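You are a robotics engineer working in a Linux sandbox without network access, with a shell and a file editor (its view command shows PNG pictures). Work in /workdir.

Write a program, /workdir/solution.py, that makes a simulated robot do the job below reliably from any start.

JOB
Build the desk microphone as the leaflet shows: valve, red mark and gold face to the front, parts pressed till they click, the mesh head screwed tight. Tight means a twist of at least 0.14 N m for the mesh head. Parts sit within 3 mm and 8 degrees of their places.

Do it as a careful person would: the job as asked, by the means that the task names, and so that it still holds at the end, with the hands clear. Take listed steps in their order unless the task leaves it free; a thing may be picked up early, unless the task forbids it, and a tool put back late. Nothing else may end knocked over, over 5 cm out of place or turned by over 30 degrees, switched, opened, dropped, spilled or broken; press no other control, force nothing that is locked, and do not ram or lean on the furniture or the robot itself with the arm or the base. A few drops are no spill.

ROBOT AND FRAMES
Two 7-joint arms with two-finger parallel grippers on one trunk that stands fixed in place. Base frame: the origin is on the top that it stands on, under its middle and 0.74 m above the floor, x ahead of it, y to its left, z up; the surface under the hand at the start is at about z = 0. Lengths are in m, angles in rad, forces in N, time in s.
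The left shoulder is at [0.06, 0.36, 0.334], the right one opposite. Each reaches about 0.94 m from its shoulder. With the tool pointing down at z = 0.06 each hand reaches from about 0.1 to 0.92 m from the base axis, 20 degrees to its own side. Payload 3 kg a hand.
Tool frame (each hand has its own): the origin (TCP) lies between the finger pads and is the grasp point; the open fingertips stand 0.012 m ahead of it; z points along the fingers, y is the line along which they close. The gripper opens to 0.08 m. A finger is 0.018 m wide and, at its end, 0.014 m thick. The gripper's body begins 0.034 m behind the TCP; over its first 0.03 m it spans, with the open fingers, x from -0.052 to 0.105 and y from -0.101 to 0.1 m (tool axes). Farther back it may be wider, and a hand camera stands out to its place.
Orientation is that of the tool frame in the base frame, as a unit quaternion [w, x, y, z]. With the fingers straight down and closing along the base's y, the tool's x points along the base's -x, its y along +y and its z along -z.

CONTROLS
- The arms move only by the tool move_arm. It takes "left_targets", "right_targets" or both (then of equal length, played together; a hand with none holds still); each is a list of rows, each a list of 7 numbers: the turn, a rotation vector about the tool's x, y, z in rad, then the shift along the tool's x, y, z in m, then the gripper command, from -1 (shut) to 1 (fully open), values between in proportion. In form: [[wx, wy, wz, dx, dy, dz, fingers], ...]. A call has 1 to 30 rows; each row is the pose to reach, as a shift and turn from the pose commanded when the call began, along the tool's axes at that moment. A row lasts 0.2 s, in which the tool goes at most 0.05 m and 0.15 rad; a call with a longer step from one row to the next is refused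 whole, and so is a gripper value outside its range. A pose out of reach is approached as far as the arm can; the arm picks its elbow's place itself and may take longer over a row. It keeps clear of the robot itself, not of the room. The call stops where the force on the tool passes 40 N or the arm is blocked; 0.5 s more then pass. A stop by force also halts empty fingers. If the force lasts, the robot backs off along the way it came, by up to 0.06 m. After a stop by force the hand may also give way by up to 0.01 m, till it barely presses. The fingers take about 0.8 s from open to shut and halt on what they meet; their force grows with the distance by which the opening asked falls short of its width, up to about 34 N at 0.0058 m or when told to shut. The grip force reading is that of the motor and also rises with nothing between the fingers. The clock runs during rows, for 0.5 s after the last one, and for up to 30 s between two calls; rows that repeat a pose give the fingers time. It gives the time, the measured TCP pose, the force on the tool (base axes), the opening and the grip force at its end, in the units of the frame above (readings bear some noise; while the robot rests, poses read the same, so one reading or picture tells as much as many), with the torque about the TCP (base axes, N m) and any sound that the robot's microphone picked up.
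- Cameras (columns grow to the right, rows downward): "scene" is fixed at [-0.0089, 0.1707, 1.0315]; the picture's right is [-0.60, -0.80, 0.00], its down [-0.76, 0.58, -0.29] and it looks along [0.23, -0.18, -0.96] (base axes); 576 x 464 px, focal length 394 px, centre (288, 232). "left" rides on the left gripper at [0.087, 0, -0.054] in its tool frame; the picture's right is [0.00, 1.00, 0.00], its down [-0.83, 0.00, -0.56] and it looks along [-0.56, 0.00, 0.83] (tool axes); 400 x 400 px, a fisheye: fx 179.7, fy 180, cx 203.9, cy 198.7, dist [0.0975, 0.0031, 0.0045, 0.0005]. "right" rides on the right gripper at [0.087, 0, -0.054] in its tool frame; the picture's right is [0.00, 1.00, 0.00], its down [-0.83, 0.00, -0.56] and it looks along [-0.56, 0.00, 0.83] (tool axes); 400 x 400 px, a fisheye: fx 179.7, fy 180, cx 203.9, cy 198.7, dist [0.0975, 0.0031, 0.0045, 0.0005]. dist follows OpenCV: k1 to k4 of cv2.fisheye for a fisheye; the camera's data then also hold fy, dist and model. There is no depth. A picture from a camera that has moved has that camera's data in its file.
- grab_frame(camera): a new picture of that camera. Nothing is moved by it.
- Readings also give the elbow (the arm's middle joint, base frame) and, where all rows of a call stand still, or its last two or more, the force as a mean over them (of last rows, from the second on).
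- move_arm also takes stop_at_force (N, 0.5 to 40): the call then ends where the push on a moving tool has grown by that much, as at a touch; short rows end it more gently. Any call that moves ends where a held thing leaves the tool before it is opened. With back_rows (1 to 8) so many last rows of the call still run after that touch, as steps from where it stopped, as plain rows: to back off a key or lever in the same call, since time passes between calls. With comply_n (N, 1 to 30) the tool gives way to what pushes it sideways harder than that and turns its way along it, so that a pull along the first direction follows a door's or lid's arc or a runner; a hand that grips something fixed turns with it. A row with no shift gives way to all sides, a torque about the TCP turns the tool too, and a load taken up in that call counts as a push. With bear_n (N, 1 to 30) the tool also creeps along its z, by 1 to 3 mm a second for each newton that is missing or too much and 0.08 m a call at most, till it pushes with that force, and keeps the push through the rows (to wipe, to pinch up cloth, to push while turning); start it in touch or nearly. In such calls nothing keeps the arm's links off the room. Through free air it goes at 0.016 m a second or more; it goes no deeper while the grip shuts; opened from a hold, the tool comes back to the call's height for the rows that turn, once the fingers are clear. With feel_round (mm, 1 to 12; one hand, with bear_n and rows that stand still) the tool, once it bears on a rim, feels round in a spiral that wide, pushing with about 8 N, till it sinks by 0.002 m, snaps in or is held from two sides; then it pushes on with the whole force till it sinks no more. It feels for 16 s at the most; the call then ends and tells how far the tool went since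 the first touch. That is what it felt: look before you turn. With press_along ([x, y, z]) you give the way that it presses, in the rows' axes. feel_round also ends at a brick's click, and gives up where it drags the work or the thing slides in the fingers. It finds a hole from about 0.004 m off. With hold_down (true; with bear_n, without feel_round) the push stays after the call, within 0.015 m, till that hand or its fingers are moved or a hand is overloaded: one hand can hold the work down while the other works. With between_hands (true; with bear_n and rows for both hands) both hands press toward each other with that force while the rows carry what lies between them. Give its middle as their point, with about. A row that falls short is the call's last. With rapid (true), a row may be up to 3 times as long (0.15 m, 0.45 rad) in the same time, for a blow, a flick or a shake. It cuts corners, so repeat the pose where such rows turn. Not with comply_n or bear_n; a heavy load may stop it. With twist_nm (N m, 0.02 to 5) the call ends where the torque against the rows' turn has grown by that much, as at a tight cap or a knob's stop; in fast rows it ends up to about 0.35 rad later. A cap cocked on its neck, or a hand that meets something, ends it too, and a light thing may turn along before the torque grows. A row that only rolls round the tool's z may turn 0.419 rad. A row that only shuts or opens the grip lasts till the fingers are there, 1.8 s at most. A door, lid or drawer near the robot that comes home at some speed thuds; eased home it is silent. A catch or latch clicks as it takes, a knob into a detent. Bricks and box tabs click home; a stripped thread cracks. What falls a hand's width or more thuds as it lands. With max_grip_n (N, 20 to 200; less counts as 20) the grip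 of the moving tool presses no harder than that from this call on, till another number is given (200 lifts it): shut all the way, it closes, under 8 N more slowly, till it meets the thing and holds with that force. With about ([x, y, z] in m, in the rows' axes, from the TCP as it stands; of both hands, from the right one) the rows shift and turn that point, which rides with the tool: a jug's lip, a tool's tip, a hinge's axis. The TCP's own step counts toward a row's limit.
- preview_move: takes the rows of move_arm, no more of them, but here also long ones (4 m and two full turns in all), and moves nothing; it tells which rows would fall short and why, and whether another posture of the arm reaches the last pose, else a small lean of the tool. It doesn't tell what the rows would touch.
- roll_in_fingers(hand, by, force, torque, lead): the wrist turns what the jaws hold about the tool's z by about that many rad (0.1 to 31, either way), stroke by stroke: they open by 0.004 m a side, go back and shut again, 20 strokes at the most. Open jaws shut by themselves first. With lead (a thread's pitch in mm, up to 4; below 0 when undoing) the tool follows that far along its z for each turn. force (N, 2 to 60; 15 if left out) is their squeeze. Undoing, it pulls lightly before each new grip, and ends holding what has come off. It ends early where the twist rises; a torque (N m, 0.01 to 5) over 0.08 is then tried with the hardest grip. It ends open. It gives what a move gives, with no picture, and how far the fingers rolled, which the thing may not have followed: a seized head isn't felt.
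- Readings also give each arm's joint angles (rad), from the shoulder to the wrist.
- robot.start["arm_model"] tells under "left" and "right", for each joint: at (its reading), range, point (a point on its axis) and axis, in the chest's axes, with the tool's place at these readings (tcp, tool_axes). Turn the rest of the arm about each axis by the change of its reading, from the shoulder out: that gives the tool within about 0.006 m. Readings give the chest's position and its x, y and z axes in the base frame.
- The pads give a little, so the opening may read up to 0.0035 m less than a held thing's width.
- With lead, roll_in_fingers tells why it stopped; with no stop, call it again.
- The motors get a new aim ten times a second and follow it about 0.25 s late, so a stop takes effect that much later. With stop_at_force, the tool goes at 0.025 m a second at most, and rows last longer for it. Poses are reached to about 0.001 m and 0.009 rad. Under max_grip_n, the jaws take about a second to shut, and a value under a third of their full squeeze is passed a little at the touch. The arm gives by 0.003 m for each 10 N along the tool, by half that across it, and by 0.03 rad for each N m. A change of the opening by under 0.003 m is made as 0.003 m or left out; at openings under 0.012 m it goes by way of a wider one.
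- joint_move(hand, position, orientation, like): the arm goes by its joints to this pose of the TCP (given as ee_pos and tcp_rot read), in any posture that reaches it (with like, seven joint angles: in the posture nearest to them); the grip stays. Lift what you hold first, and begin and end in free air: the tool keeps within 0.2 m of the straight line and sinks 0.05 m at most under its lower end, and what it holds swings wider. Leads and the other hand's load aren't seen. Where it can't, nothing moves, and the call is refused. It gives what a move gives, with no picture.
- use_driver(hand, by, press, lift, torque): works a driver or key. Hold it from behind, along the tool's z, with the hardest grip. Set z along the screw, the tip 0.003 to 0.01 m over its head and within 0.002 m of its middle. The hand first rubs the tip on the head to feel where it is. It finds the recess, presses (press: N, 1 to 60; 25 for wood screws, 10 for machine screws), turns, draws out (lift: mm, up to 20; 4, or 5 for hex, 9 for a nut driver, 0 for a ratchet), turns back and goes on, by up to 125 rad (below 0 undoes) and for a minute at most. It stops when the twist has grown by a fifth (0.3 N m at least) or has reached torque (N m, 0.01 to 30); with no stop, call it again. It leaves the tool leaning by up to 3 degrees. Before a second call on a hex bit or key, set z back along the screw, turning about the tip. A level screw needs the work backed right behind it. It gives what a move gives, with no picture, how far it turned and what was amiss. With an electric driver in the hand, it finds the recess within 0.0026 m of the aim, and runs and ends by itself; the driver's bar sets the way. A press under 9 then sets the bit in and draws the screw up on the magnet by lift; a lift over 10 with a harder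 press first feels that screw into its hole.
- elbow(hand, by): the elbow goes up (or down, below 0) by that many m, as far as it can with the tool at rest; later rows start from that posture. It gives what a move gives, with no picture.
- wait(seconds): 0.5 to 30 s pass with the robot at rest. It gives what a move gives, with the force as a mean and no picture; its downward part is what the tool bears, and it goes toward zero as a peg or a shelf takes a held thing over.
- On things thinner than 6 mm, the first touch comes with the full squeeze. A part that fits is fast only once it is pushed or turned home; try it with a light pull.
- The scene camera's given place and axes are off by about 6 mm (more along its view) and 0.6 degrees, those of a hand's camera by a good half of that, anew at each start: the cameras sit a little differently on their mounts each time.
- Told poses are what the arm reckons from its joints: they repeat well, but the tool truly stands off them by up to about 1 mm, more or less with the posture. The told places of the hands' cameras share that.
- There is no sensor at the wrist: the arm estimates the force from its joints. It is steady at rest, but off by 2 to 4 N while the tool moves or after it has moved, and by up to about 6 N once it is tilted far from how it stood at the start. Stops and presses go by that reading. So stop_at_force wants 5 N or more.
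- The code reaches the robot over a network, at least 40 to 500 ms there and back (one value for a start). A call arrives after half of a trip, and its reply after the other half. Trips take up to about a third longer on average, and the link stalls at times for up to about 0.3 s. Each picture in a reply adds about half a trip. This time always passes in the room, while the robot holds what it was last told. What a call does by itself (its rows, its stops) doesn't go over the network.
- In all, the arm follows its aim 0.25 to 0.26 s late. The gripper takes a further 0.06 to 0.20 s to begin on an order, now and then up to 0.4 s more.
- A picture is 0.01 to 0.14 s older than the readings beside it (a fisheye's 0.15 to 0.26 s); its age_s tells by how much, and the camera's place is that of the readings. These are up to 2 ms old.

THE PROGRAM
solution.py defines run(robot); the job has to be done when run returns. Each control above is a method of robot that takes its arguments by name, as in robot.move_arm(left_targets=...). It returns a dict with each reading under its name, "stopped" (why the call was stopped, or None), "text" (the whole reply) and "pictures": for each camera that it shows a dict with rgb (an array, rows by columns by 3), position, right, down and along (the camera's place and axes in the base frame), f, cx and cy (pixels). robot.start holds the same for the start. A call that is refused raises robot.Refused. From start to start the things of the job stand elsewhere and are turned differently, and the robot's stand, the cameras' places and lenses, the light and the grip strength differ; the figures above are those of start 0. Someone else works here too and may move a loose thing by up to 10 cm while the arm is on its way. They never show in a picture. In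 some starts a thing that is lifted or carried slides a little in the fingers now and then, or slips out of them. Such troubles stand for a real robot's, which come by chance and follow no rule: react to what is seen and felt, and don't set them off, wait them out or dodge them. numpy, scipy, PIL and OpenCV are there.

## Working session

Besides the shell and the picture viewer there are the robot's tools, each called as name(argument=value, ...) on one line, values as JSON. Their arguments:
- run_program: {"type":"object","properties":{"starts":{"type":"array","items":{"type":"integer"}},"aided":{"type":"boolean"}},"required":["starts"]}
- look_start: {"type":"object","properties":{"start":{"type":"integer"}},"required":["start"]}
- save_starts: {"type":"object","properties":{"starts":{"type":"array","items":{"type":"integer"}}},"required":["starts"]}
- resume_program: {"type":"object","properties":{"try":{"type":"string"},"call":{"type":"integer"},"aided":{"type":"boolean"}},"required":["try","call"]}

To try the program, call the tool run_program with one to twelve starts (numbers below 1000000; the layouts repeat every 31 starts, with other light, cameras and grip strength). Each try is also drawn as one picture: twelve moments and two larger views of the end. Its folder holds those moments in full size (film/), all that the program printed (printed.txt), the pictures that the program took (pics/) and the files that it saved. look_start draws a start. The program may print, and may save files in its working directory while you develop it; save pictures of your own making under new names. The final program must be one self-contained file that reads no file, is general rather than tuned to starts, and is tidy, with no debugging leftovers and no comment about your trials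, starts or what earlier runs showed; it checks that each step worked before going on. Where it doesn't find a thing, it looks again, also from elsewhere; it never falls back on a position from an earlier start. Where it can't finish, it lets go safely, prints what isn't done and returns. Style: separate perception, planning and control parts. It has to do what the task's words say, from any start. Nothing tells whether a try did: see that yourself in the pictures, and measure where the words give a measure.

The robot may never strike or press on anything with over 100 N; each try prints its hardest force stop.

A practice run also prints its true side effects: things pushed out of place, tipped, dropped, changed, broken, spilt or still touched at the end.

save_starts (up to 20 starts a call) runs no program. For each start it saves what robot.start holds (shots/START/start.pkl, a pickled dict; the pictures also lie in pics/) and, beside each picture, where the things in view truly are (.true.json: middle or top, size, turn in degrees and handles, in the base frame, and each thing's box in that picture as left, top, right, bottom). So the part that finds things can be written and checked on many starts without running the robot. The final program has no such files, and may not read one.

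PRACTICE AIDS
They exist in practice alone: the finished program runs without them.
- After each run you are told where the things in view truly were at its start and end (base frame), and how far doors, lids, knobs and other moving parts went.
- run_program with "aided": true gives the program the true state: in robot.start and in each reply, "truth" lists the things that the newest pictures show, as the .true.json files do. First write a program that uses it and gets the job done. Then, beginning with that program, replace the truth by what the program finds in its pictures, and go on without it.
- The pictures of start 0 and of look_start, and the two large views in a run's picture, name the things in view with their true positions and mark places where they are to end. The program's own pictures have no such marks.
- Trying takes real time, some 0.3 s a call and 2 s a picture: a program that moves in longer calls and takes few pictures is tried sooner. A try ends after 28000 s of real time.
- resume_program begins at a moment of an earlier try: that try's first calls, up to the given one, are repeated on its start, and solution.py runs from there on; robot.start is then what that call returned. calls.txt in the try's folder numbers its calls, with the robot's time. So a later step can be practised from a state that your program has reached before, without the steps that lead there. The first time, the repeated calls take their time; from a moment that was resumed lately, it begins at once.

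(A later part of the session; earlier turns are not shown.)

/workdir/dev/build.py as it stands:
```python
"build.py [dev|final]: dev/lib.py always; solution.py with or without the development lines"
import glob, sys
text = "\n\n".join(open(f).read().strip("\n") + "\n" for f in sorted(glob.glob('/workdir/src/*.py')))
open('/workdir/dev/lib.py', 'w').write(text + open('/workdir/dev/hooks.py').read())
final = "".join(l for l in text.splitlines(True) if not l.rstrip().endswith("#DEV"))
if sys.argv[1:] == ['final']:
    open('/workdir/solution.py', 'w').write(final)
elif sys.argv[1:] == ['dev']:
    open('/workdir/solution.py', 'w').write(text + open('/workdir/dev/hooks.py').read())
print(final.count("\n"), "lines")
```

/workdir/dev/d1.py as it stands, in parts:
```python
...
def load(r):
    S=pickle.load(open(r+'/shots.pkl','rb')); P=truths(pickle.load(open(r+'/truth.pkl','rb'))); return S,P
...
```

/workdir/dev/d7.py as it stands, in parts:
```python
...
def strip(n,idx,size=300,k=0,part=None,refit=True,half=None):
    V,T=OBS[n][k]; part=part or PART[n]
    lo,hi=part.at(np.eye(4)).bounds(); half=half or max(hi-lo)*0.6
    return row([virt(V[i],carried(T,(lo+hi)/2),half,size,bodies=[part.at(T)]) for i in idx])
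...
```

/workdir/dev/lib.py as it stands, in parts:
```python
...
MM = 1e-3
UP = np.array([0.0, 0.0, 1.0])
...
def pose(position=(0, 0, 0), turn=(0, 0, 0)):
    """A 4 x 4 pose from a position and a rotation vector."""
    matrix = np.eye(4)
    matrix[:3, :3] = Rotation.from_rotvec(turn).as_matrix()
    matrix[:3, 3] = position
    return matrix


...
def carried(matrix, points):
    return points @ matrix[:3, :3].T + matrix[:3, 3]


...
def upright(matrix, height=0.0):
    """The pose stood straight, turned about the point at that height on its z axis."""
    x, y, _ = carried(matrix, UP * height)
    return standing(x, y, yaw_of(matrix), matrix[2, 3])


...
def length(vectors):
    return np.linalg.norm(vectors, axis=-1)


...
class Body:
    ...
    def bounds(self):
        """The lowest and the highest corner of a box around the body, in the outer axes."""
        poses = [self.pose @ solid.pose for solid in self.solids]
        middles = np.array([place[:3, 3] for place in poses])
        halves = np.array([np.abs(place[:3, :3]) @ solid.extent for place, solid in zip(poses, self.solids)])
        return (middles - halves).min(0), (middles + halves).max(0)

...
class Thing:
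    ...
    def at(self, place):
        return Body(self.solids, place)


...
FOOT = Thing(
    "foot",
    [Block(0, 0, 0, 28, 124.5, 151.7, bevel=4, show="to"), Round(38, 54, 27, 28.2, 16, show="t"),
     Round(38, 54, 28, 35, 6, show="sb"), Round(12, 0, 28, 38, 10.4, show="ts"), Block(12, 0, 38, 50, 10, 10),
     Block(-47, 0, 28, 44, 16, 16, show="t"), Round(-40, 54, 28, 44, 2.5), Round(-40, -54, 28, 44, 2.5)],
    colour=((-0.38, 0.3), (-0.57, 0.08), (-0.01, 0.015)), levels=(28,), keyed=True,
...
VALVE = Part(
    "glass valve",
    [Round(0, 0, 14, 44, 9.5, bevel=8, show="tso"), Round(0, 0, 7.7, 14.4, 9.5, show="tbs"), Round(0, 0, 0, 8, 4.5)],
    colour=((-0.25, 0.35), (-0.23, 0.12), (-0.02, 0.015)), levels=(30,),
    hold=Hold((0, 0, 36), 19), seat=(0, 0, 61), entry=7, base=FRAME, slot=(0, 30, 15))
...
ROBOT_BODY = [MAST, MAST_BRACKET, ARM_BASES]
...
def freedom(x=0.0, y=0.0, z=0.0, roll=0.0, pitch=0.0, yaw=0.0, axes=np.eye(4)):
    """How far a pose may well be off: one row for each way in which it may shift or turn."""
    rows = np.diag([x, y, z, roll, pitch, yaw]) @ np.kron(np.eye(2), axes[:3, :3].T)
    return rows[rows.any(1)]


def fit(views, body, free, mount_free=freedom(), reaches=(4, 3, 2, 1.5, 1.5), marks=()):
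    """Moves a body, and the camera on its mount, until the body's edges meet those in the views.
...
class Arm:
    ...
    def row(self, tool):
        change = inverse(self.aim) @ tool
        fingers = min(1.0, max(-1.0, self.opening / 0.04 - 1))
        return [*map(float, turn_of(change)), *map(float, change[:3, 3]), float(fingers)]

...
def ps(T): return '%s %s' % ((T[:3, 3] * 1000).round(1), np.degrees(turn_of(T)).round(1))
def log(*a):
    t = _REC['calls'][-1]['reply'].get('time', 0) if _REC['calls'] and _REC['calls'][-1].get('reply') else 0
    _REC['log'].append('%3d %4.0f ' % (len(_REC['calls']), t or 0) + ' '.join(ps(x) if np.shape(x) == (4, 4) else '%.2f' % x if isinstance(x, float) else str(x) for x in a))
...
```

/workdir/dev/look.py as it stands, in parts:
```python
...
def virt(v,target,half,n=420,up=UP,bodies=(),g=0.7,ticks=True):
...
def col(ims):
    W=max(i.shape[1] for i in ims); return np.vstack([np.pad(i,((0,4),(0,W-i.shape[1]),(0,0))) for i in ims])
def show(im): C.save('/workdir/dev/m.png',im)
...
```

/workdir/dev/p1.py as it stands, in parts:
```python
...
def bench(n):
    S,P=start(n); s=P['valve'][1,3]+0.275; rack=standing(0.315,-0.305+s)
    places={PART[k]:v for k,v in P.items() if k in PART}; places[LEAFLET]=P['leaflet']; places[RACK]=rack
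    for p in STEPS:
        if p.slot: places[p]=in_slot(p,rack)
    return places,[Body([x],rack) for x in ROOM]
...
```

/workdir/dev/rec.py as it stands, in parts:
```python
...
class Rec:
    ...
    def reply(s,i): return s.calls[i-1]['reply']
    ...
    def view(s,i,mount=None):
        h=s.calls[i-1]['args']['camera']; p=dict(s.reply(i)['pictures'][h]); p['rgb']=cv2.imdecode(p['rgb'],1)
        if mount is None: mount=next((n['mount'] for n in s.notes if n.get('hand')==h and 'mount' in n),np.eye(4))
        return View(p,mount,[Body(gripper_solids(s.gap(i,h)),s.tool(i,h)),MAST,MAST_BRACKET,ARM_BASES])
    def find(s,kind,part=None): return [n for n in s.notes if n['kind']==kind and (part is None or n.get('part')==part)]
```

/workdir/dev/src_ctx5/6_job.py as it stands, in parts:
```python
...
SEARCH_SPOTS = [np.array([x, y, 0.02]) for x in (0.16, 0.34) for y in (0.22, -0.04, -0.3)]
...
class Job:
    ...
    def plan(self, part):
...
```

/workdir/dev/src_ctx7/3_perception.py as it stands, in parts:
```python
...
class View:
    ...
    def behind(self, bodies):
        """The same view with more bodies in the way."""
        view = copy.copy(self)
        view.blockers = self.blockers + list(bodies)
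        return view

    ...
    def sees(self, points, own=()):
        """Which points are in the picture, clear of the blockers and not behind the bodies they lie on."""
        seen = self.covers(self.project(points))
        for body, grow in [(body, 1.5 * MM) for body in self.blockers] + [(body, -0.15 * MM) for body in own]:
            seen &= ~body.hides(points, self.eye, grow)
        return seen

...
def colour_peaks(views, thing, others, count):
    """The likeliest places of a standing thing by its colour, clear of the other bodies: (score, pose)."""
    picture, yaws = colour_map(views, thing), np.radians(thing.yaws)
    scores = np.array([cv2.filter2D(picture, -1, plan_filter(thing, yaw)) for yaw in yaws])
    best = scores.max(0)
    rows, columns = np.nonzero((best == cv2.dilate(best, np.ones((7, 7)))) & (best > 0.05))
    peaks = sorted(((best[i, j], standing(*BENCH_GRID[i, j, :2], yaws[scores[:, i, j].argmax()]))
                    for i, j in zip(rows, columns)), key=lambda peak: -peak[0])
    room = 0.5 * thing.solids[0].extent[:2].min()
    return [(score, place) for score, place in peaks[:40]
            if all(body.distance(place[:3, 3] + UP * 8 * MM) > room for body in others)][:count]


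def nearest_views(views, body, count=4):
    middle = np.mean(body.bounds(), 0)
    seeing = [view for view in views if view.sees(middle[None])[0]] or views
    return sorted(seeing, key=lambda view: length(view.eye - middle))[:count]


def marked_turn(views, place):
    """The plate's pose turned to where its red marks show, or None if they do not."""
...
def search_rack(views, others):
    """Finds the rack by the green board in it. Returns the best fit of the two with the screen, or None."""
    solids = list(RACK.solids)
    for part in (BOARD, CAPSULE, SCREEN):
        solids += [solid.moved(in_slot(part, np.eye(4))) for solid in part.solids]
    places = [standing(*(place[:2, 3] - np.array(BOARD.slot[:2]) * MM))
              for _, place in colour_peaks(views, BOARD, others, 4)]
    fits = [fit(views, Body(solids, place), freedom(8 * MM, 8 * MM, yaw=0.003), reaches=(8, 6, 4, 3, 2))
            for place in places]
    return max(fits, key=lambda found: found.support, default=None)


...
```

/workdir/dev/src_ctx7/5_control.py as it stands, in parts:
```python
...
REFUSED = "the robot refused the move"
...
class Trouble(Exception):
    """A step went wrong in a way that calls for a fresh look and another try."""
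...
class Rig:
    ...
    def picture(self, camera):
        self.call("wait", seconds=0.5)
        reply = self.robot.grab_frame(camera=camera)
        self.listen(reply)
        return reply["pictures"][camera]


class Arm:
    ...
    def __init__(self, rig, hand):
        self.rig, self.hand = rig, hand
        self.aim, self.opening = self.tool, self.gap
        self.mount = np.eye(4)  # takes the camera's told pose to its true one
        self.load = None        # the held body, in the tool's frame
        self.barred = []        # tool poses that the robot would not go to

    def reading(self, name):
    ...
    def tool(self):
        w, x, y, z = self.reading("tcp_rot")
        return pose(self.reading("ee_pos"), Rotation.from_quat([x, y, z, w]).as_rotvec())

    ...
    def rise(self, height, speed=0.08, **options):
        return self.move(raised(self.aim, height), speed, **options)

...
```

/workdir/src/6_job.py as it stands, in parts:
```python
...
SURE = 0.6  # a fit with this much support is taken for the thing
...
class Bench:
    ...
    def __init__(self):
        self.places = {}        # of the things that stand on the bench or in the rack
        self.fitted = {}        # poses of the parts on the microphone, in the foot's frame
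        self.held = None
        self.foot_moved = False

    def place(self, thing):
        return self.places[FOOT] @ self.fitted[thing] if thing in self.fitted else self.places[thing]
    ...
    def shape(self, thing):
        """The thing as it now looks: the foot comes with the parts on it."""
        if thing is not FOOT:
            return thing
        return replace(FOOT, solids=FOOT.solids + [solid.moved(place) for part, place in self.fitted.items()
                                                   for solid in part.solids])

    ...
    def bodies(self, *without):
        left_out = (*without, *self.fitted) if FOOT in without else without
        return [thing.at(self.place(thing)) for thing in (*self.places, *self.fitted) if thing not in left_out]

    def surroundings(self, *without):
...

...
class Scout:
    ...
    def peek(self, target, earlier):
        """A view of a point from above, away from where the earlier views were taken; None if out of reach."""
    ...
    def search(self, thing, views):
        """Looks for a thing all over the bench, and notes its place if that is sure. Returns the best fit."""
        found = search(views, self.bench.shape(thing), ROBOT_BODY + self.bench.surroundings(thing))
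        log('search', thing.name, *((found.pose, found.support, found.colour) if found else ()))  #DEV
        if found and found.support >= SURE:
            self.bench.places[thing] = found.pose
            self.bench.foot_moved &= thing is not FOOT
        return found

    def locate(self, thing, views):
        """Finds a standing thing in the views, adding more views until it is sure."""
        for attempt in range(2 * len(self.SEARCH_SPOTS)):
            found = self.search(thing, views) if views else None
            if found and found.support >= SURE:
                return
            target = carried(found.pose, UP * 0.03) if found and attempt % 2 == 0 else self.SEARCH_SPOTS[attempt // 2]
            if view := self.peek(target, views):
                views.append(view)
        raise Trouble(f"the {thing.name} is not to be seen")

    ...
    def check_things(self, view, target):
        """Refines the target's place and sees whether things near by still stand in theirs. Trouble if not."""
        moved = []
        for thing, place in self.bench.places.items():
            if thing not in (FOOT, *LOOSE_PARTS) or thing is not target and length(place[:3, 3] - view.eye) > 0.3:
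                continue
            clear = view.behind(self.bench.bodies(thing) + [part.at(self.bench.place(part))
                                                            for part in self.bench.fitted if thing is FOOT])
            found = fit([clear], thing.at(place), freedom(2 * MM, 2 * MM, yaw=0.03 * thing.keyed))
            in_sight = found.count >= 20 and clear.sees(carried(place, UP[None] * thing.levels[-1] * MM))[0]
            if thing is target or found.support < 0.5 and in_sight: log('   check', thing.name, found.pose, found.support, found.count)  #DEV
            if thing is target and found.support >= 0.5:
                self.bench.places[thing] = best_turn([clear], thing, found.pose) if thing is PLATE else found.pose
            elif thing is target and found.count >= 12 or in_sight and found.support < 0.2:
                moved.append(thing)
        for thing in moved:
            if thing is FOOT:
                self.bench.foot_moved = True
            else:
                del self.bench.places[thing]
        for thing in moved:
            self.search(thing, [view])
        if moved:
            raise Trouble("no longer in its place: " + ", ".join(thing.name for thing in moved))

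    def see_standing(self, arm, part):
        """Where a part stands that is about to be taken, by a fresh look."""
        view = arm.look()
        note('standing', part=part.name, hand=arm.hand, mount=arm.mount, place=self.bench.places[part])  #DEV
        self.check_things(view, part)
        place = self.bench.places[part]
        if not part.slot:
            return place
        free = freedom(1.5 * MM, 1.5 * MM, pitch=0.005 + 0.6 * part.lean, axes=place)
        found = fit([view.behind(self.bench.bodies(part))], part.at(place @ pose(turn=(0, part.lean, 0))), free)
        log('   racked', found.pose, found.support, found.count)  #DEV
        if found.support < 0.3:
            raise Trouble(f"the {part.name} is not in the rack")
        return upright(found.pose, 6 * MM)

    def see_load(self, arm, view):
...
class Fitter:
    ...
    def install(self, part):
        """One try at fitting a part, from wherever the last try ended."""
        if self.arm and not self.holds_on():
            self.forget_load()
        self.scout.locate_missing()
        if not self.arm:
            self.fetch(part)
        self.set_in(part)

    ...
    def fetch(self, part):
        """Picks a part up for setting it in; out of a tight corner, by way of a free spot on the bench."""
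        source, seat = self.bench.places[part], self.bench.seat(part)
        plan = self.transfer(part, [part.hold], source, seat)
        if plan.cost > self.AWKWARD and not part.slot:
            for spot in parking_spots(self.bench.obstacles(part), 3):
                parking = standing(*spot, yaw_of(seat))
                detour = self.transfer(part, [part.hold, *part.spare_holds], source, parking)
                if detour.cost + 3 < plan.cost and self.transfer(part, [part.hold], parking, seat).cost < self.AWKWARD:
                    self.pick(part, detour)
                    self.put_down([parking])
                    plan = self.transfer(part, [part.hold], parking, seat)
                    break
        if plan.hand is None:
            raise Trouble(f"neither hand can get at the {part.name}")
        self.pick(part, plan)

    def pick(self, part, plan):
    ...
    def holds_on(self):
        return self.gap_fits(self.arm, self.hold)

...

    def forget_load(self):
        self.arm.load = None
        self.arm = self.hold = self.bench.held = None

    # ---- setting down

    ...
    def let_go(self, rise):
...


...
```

View /workdir/runs/045_start101/film.png

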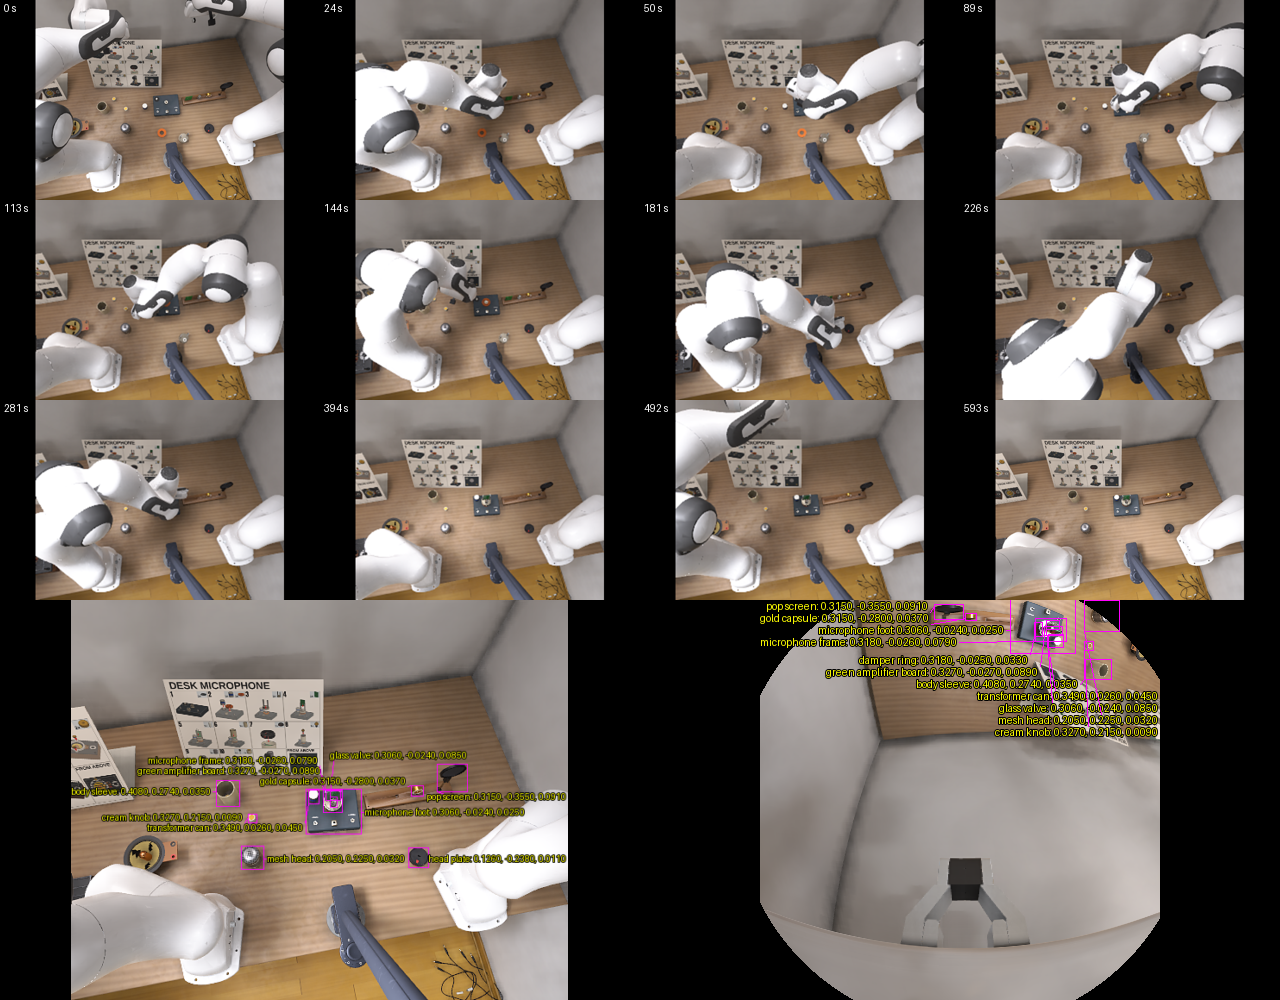

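```bash
cd /workdir; python - <<'EOF'
import pickle,numpy as np
R=pickle.load(open('runs/045_start101/rec.pkl','rb'))
k=[i for i,c in enumerate(R['calls']) if 'left the tool' in str(c.get('reply',{}).get('stopped'))][0]
for i in range(k-7,k+4):
    c=R['calls'][i]; r=c.get('reply',{})
    t=[x for x in r.get('truth') or () if 'sleeve' in x['name']]
    print(i+1,c['name'],r.get('time'),r.get('right_ee_pos'),r.get('right_finger_gap'),r.get('right_finger_force'),r.get('heard'),[(x['centre'],x.get('tilt')) for x in t], c['args'].get('position'))
print([l for l in R['calls'][k]['reply']['text'].split('\n') if not l.startswith(('left_','right_','chest'))])
EOF
dev/L 045_start101 130 | grep -B6 -A3 "TROUBLE no longer" | cut -d' ' -f2-;  dev/L 045_start104 130 | grep -E -B3 -A1 "TROUBLE" | cut -d' ' -f2-
```

```text
240 grab_frame None None None None None [([0.346, 0.339, 0.035], 0)] None
241 move_arm 313.6 [0.3446, 0.3396, 0.0593] 0.0696 0.1 None [([0.346, 0.339, 0.035], 0)] None
242 move_arm 315.3 [0.3447, 0.3396, 0.0595] 0.0533 36.1 None [([0.345, 0.339, 0.035], 0)] None
243 wait 316.4 [0.3447, 0.3396, 0.0595] 0.0533 36.4 None [([0.345, 0.339, 0.035], 0)] None
244 grab_frame None None None None None [([0.345, 0.339, 0.035], 0)] None
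245 move_arm 317.8 [0.3443, 0.3397, 0.0795] 0.0533 36.0 None [([0.345, 0.339, 0.055], 0)] None
246 move_arm 318.8 [0.3445, 0.3387, 0.1094] 0.0533 35.9 None [([0.345, 0.338, 0.085], 0)] None
247 joint_move 320.5 [0.3923, 0.2653, 0.2631] 0.0 12.8 None [([0.408, 0.274, 0.035], 0)] [0.4265823094515625, 0.14260760506819364, 0.36686423077572855]
248 joint_move 322.5 [0.1594, 0.2036, 0.1542] 0.0 27.9 None [([0.408, 0.274, 0.035], 0)] [0.16000000000000017, 0.20329648805247594, 0.15418767116210802]
249 wait 323.6 [0.1601, 0.2029, 0.1543] 0.0 27.8 None [([0.408, 0.274, 0.035], 0)] None
250 grab_frame None None None None None [([0.408, 0.274, 0.035], 0)] None
['time: 320.5', 'stopped (right hand): the held thing left the tool; the commanded pose is now the measured one']
71 0 after [-0.1 -0.1 0.1] [0. 0. 0.] 0.92 54
71 0 ----- fit the transformer can
71 0 plan transformer can right cost 2.01 pitch -10 [0.9 0.4 0.1 2.2 -0.1 0.8 0.1] slack 4
75 0 check transformer can [318.9 102.1 0.] [0. 0. 0.] 0.88 55
79 0 check transformer can [319.8 101.7 0.] [0. 0. 0.] 0.08 92
79 0 search transformer can [229.9 170.4 0.] [0. 0. -0.] 0.41 0.42
81 115 TROUBLE no longer in its place: transformer can
84 0 search transformer can [226.7 260.4 0.] [0. 0. 0.] 0.63 0.38
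84 0 plan transformer can right cost 3.02 pitch -20 [1.1 0.7 0.2 1.6 0.1 1.1 0.7] slack 1
89 0 check transformer can [226.6 260.3 0.] [0. 0. 0.] 0.00 30
89 0 search transformer can [392.8 121.6 0.] [0. 0. 0.] 0.78 0.56
89 0 TROUBLE no longer in its place: transformer can
89 0 plan transformer can left cost 2.07 pitch -10 [0.7 0.1 -0. 2.6 0. 0.6 0.1] slack 4
96 0 check right knob [326.3 214.5 0.] [0. 0. 0.] 0.33 38
96 0 check transformer can [392.6 120.6 0.] [0. 0. 0.] 0.89 54
86 0 search frame [241.3 -209.3 0.] [0. 0. -23.3] 0.59 0.64
90 0 search frame [241.3 -209.3 0.] [0. 0. -23.3] 0.59 0.64
93 0 search frame [241.3 -209.3 0.] [0. 0. -23.3] 0.59 0.64
93 0 TROUBLE the frame is not to be seen
96 0 landmarks [265.1 -69.7 0.] [0. 0. -9.5] 0.85 [318. -304.7 0.] [0. 0. -0.] 0.63 0.40 [519. 46. 0.] [0. 
--
0 plan glass valve left cost 3.52 pitch 0 [1.2 0.7 0. 1.7 -0. 0.8 0.7] slack 4
0 racked [314.5 -276.4 15.] [-0. -0. -0.2] 0.58 50
0 racked [316.6 -274.2 15.] [-0. -0. -0.2] 0.28 67
525 TROUBLE the glass valve is not in the rack
525 plan glass valve left cost 3.52 pitch 0 [1.2 0.7 0. 1.7 -0. 0.8 0.7] slack 4
0 racked [314.4 -276.4 15.] [-0. -0. -0.2] 0.61 49
0 racked [316.9 -274. 15.] [0. 0. -0.2] 0.25 68
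537 TROUBLE the glass valve is not in the rack
537 plan glass valve left cost 3.52 pitch 0 [1.2 0.7 0. 1.7 -0. 0.8 0.7] slack 4
```

```bash
cd /workdir; cat dev/rec.py dev/look.py dev/r.py | cut -c1-200; python - <<'EOF'
import pickle
R=pickle.load(open('runs/045_start101/rec.pkl','rb'))
print([(x['name'],x['centre']) for x in R['start']['truth'] if 'knob' in x['name']])
R=pickle.load(open('runs/045_start104/rec.pkl','rb'))
print([(n['call'],n['part'],n['hand']) for n in R['notes'] if n['kind']=='standing' and 'valve' in n['part']])
print('\n'.join(l[:110] for l in R['log'] if 'search frame' in l or 'calibrated' in l))
EOF
```

```text
"loads a recorded run"
from look import *
class Rec:
    def __init__(s,run):
        s.R=pickle.load(open(f'/workdir/runs/{run}/rec.pkl','rb')); s.calls=s.R['calls']; s.notes=s.R['notes']
    def reply(s,i): return s.calls[i-1]['reply']
    def tool(s,i,h):
        r=s.reply(i) if h+'_ee_pos' in s.reply(i) else s.reply(i-1); w,x,y,z=r[h+'_tcp_rot']; return pose(r[h+'_ee_pos'],Rotation.from_quat([x,y,z,w]).as_rotvec())
    def gap(s,i,h): return (s.reply(i) if h+'_ee_pos' in s.reply(i) else s.reply(i-1))[h+'_finger_gap']
    def view(s,i,mount=None):
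        h=s.calls[i-1]['args']['camera']; p=dict(s.reply(i)['pictures'][h]); p['rgb']=cv2.imdecode(p['rgb'],1)
        if mount is None: mount=next((n['mount'] for n in s.notes if n.get('hand')==h and 'mount' in n),np.eye(4))
        return View(p,mount,[Body(gripper_solids(s.gap(i,h)),s.tool(i,h)),MAST,MAST_BRACKET,ARM_BASES])
    def find(s,kind,part=None): return [n for n in s.notes if n['kind']==kind and (part is None or n.get('part')==part)]
from exp import *
import cam as C
def virt(v,target,half,n=420,up=UP,bodies=(),g=0.7,ticks=True):
    "perspective view from the camera toward target; plane through target, scale in mm"
    target=np.array(target,float); d=unit(target-v.eye); L=length(target-v.eye); r=unit(np.cross(d,up)); dn=np.cross(d,r); s=2*half/n
    j,i=np.meshgrid(np.arange(n)-(n-1)/2,np.arange(n)-(n-1)/2)
    im=sample(v.rgb,v.project(target+j[...,None]*r*s+i[...,None]*dn*s),cv2.INTER_CUBIC); im=np.clip(np.maximum(im,0)**g*265,0,255).astype(np.uint8)
    for b in bodies:
        P=carried(b.pose,v.outline(b,2.5)[0]) if isinstance(b,Body) else np.atleast_2d(b)
        q=P-v.eye; q=q*(L/(q@d))[:,None]; uv=np.stack([q@r,q@dn],1)/s+(n-1)/2
        for p in uv: cv2.circle(im,tuple((p*16).astype(int)),16,(255,0,0),-1,cv2.LINE_AA,4)
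    return im
def ortho(v,o,ex,ey,w,h,k=8,g=0.7):
    "picture warped on a plane; o origin (m), ex, ey unit axes, w=(lo,hi), h=(lo,hi) in mm; ey up"
    X,Y=np.meshgrid(np.arange(w[0]*k,w[1]*k)/k,np.arange(h[1]*k,h[0]*k,-1)/k)
    im=sample(v.rgb,v.project(np.array(o)+X[...,None]*np.array(ex)*MM+Y[...,None]*np.array(ey)*MM),cv2.INTER_CUBIC); im=np.clip(np.maximum(im,0)**g*265,0,255).astype(np.uint8)
    for x in range(-(-w[0]//5)*5,w[1],5):
        u=int((x-w[0])*k); cv2.line(im,(u,0),(u,8),(255,0,0),1); cv2.putText(im,str(x),(u-8,20),0,0.36,(255,0,0),1)
        for y in range(-(-h[0]//5)*5,h[1],5): cv2.circle(im,(u,int((h[1]-y)*k)),1,(255,0,0),-1)
    for y in range(-(-h[0]//5)*5,h[1],5):
        u=int((h[1]-y)*k); cv2.line(im,(0,u),(8,u),(255,0,0),1); cv2.putText(im,str(y),(10,u+4),0,0.36,(255,0,0),1)
    return im
def side(v,T,w,h,k=8,g=0.7):
    "vertical plane through the axis of pose T, facing the camera"
    ex=unit(np.cross(T[:3,3]-v.eye,T[:3,2])); return ortho(v,T[:3,3],ex,T[:3,2],w,h,k,g)
def row(ims):
    H=max(i.shape[0] for i in ims); return np.hstack([np.pad(i,((0,H-i.shape[0]),(0,4),(0,0))) for i in ims])
def col(ims):
    W=max(i.shape[1] for i in ims); return np.vstack([np.pad(i,((0,4),(0,W-i.shape[1]),(0,0))) for i in ims])
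def show(im): C.save('/workdir/dev/m.png',im)
def run_views(run,cal,T):
    S=pickle.load(open(f'/workdir/runs/{run}/shots.pkl','rb')); M={}
    for h,idx in cal.items(): M[h]=calibrate(S,idx,T).mount
    return S,[views_of(S,[i],M.get(s['hand'],np.eye(4)))[0] for i,s in enumerate(S)],M
"r.py RUN a b : prints recorded calls a..b"
import sys,pickle,numpy as np
np.set_printoptions(precision=4,suppress=True,linewidth=170)
R=pickle.load(open(f'/workdir/runs/{sys.argv[1]}/rec.pkl','rb'))
for i in range(int(sys.argv[2]),int(sys.argv[3])+1):
    c=R['calls'][i-1]; a=dict(c['args']); 
    for k in list(a):
        if k.endswith('targets'): a[k]=(len(a[k]),np.array(a[k][-1]).round(4))
    r=c.get('reply',{}); h='left' if 'left' in str(c['args']) else 'right'
    print(i,c['name'],a,c.get('refused',''))
    if c['name']!='grab_frame': print('     ',r.get('time'),r.get(h+'_ee_pos'),r.get(h+'_wrist_force'),r.get(h+'_finger_gap'),r.get(h+'_joint angles'),[l for l in r.get('text','').split('\n') if not l
[('cream knob', [0.327, 0.215, 0.009]), ('cream knob', [0.402, 0.279, 0.009])]
[(307, 'glass valve', 'left'), (311, 'glass valve', 'left'), (317, 'glass valve', 'left'), (321, 'glass valve', 'left'), (327, 'glass valve', 'left'), (331, 'glass valve', 'left')]
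 23    0 calibrated left [-1.6  0.4  4.1] [-0.6  0.3 -0.2] foot [263.2 -70.2   0. ] [ 0.   0.  -8.9] 0.91 5
 41    0 calibrated right [-1.2  3.3 -1.4] [ 0.1 -0.2  0.1] foot [263.8 -67.5   0. ] [ 0.   0.  -8.9] 0.95 5
 44    0 search frame [ 241.  -208.8    0. ] [  0.    0.  -22.7] 0.54 0.66
 50    0 search frame [ 241.1 -209.2    0. ] [  0.    0.  -22.1] 0.55 0.65
 56    0 search frame [ 241.1 -209.2    0. ] [  0.    0.  -22.1] 0.55 0.65
 62    0 search frame [ 241.3 -209.3    0. ] [  0.    0.  -23.3] 0.59 0.66
 65    0 search frame [ 241.3 -209.3    0. ] [  0.    0.  -23.3] 0.59 0.66
 68    0 search frame [ 241.3 -209.3    0. ] [  0.    0.  -23.3] 0.59 0.67
 71    0 search frame [ 241.3 -209.3    0. ] [  0.    0.  -23.3] 0.59 0.67
 74    0 search frame [ 241.3 -209.3    0. ] [  0.    0.  -23.3] 0.59 0.66
 80    0 search frame [ 241.3 -209.3    0. ] [  0.    0.  -23.3] 0.59 0.66
 86    0 search frame [ 241.3 -209.3    0. ] [  0.    0.  -23.3] 0.59 0.64
 90    0 search frame [ 241.3 -209.3    0. ] [  0.    0.  -23.3] 0.59 0.64
 93    0 search frame [ 241.3 -209.3    0. ] [  0.    0.  -23.3] 0.59 0.64
111    0 calibrated left [-1.7  0.6  3.8] [-0.5  0.4 -0.3] foot [263.5 -70.2   0. ] [ 0.   0.  -8.8] 0.87 5
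129    0 calibrated right [-1.1  3.3 -1.2] [ 0.2 -0.3  0.1] foot [263.8 -67.5   0. ] [ 0.  0. -9.] 0.97 5
132    0 search frame [ 241.2 -209.     0. ] [  0.    0.  -21.8] 0.53 0.67
138    0 search frame [ 241.2 -209.2    0. ] [  0.    0.  -21.8] 0.58 0.66
144    0 search frame [ 241.2 -209.2    0. ] [  0.    0.  -21.8] 0.58 0.66
150    0 search frame [ 241.4 -209.3    0. ] [  0.    0.  -23.1] 0.61 0.67
```

```bash
cd /workdir; python dev/build.py dev >/dev/null; cd dev; python - <<'EOF'
from rec import *
r=Rec('045_start104'); ims=[]
for n in r.find('standing','glass valve')[:2]+r.find('standing','glass valve')[-1:]:
    v=r.view(n['call'],n['mount']); P=n['place']
    f=fit([v],VALVE.at(P),freedom(1.5*MM,1.5*MM,pitch=0.005,axes=P)); print(ps(P),ps(f.pose),f.support)
    ims.append(col([virt(v,carried(P,UP*0.022),0.035,330),virt(v,carried(P,UP*0.022),0.035,330,bodies=[VALVE.at(f.pose)])]))
show(row(ims))
EOF
```

```text
[ 316.66 -273.79   15.  ] [ 0.    0.   -0.17] [ 314.45 -276.39   15.  ] [-0.   -0.03 -0.17] 0.5764636397361755
[ 316.66 -273.79   15.  ] [ 0.    0.   -0.17] [ 316.59 -274.23   15.  ] [-0.   -0.   -0.17] 0.283478319644928
[ 316.66 -273.79   15.  ] [ 0.    0.   -0.17] [ 315.72 -274.72   15.  ] [-0.   -0.02 -0.17] 0.3988984227180481
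```

View /workdir/dev/m.png

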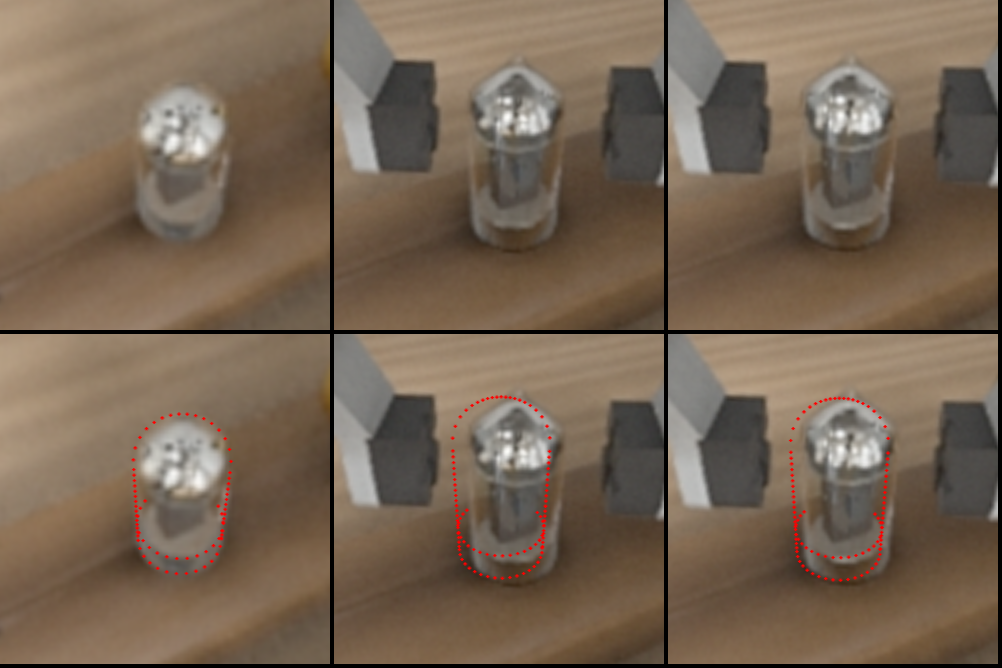

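```bash
cd /workdir; python - <<'EOF'
def sub(p,*pairs):
    s=open(p).read()
    for a,b in pairs:
        assert s.count(a)==1,(s.count(a),a)
        s=s.replace(a,b)
    open(p,'w').write(s)
sub('src/3_perception.py',
('''def nearest_views(views, body, count=4):
    middle = np.mean(body.bounds(), 0)
    seeing = [view for view in views if view.sees(middle[None])[0]] or views
    return sorted(seeing, key=lambda view: length(view.eye - middle))[:count]
''','''def nearest_views(views, body, count=4):
    """The best views of a body, all from one camera: the two arms differ a little in where they think they are."""
    middle = np.mean(body.bounds(), 0)
    seeing = [view for view in views if view.sees(middle[None])[0]] or views
    seeing = sorted(seeing, key=lambda view: length(view.eye - middle))
    return [view for view in seeing if view.picture["camera"] == seeing[0].picture["camera"]][:count]
'''),
('''    fits = [fit(views, Body(solids, place), freedom(8 * MM, 8 * MM, yaw=0.003), reaches=(8, 6, 4, 3, 2))
            for place in places]
''','''    fits = [fit(nearest_views(views, rack), rack, freedom(8 * MM, 8 * MM, yaw=0.003), reaches=(8, 6, 4, 3, 2))
            for rack in (Body(solids, place) for place in places)]
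'''),
('''    room = 0.5 * thing.solids[0].extent[:2].min()
''','''    room = 0.5 * thing.solids[0].extent[:2].min()
    hole = getattr(thing.solids[0], "hole", 0)
    others = [body for body in others if body.solids[0].extent[:2].max() > hole]  # a tube may stand over a small thing
'''))
sub('src/5_control.py',
('''        return reply["pictures"][camera]
''','''        return {**reply["pictures"][camera], "camera": camera}
'''),
('''        self.load = None        # the held body, in the tool's frame
''','''        self.load = None        # the held body, in the tool's frame
        self.gripped = None     # the same, as it sat when the fingers closed
'''))
sub('src/6_job.py',
('''        self.held = None
        self.foot_moved = False

    def place(''','''        self.last_seen = {}     # for things whose place is lost: near where to look first
        self.held = None
        self.foot_moved = False

    def lose(self, thing):
        """Notes that a thing is no longer where it stood."""
        self.last_seen[thing] = self.places[thing][:3, 3]
        if thing is FOOT:
            self.foot_moved = True
        else:
            del self.places[thing]

    def place('''),
('''        found = search(views, self.bench.shape(thing), ROBOT_BODY + self.bench.surroundings(thing))
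''','''        views = [view.behind(self.bench.bodies(thing)) for view in views]
        found = search(views, self.bench.shape(thing), ROBOT_BODY + self.bench.surroundings(thing))
'''),
('''        for attempt in range(2 * len(self.SEARCH_SPOTS)):
            found = self.search(thing, views) if views else None
            if found and found.support >= SURE:
                return
            target = carried(found.pose, UP * 0.03) if found and attempt % 2 == 0 else self.SEARCH_SPOTS[attempt // 2]
            if view := self.peek(target, views):
''','''        spots = list(self.SEARCH_SPOTS)
        if (lost_at := self.bench.last_seen.get(thing)) is not None:
            spots = sorted([np.array([*lost_at[:2], 0.02]), *spots], key=lambda spot: length(spot - lost_at))
        for attempt in range(2 * len(spots)):
            found = self.search(thing, views) if views else None
            if found and found.support >= SURE:
                return
            likely = found and found.support >= 0.35 and attempt % 2 == 0
            if view := self.peek(carried(found.pose, UP * 0.03) if likely else spots[attempt // 2], views):
'''),
('''        for thing in moved:
            if thing is FOOT:
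                self.bench.foot_moved = True
            else:
                del self.bench.places[thing]
''','''        for thing in moved:
            self.bench.lose(thing)
'''),
('''        found = fit([view.behind(self.bench.bodies(part))], part.at(place @ pose(turn=(0, part.lean, 0))), free)
        log('   racked', found.pose, found.support, found.count)  #DEV
        if found.support < 0.3:
            raise Trouble(f"the {part.name} is not in the rack")
        return upright(found.pose, 6 * MM)
''','''        found = fit([view.behind(self.bench.bodies(part))], part.at(place @ pose(turn=(0, part.lean, 0))), free,
                    reaches=(5, 4, 3, 2, 1.5, 1.5))
        log('   racked', found.pose, found.support, found.count)  #DEV
        if found.support < 0.3:
            raise Trouble(f"the {part.name} is not in the rack")
        self.bench.places[part] = upright(found.pose, 6 * MM)
        return self.bench.places[part]
'''),
('''        if self.arm and not self.holds_on():
            self.forget_load()
''','''        if self.arm and not self.holds_on():
            self.bench.last_seen[part] = self.arm.tool[:3, 3]
            self.let_go(0)
'''),
('''        if plan.hand is None:
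            raise Trouble(f"neither''','''        if plan.hand is None:
            if not part.slot:
                self.bench.lose(part)
            raise Trouble(f"neither'''),
('''        self.forget_load()
        arm.rise(rise)
''','''        arm.load = self.arm = self.hold = self.bench.held = None
        if rise:
            arm.rise(rise)
'''),
('''    def forget_load(self):
        self.arm.load = None
        self.arm = self.hold = self.bench.held = None

''',''))
sub('dev/rec.py',("p['rgb']=cv2.imdecode(p['rgb'],1)","p['rgb']=cv2.imdecode(p['rgb'],1); p['camera']=h"))
EOF
python dev/build.py dev
cat > dev/S <<'EOF'
#!/bin/bash
# short summary of runs matching a prefix
for d in /workdir/runs/$1*; do echo "== $(basename $d) $(tail -1 $d/log.txt | tr -s ' ')"; grep -E "TROUBLE|GAVE|Traceback|Error|strokes| axis|mark|heard: (pop|thud|crack)|REFUSED" $d/log.txt | sed 's/  */ /g; s/\[ /[/g; s/ \]/]/g' | cut -c1-${2:-170}
python - $d <<'PY'
import sys,re,numpy as np
part=''; out=[]
for l in open(sys.argv[1]+'/log.txt'):
    if '-----' in l: part=l.split('-----')[1].strip().split()[-1]
    m=re.search(r'TRUE SLIDE \[(.*)\] tilt (\S+)',l)
    if m:
        p=np.array(m[1].split(),float)
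        if np.abs(p).max()>1.6 or float(m[2])>2: out.append(f'{l.split()[0]} {part} {p} t{m[2]}')
if out: print('SLIDES',*out,sep='; ')
PY
done
EOF
chmod +x dev/S
```

```text
2009 lines
```

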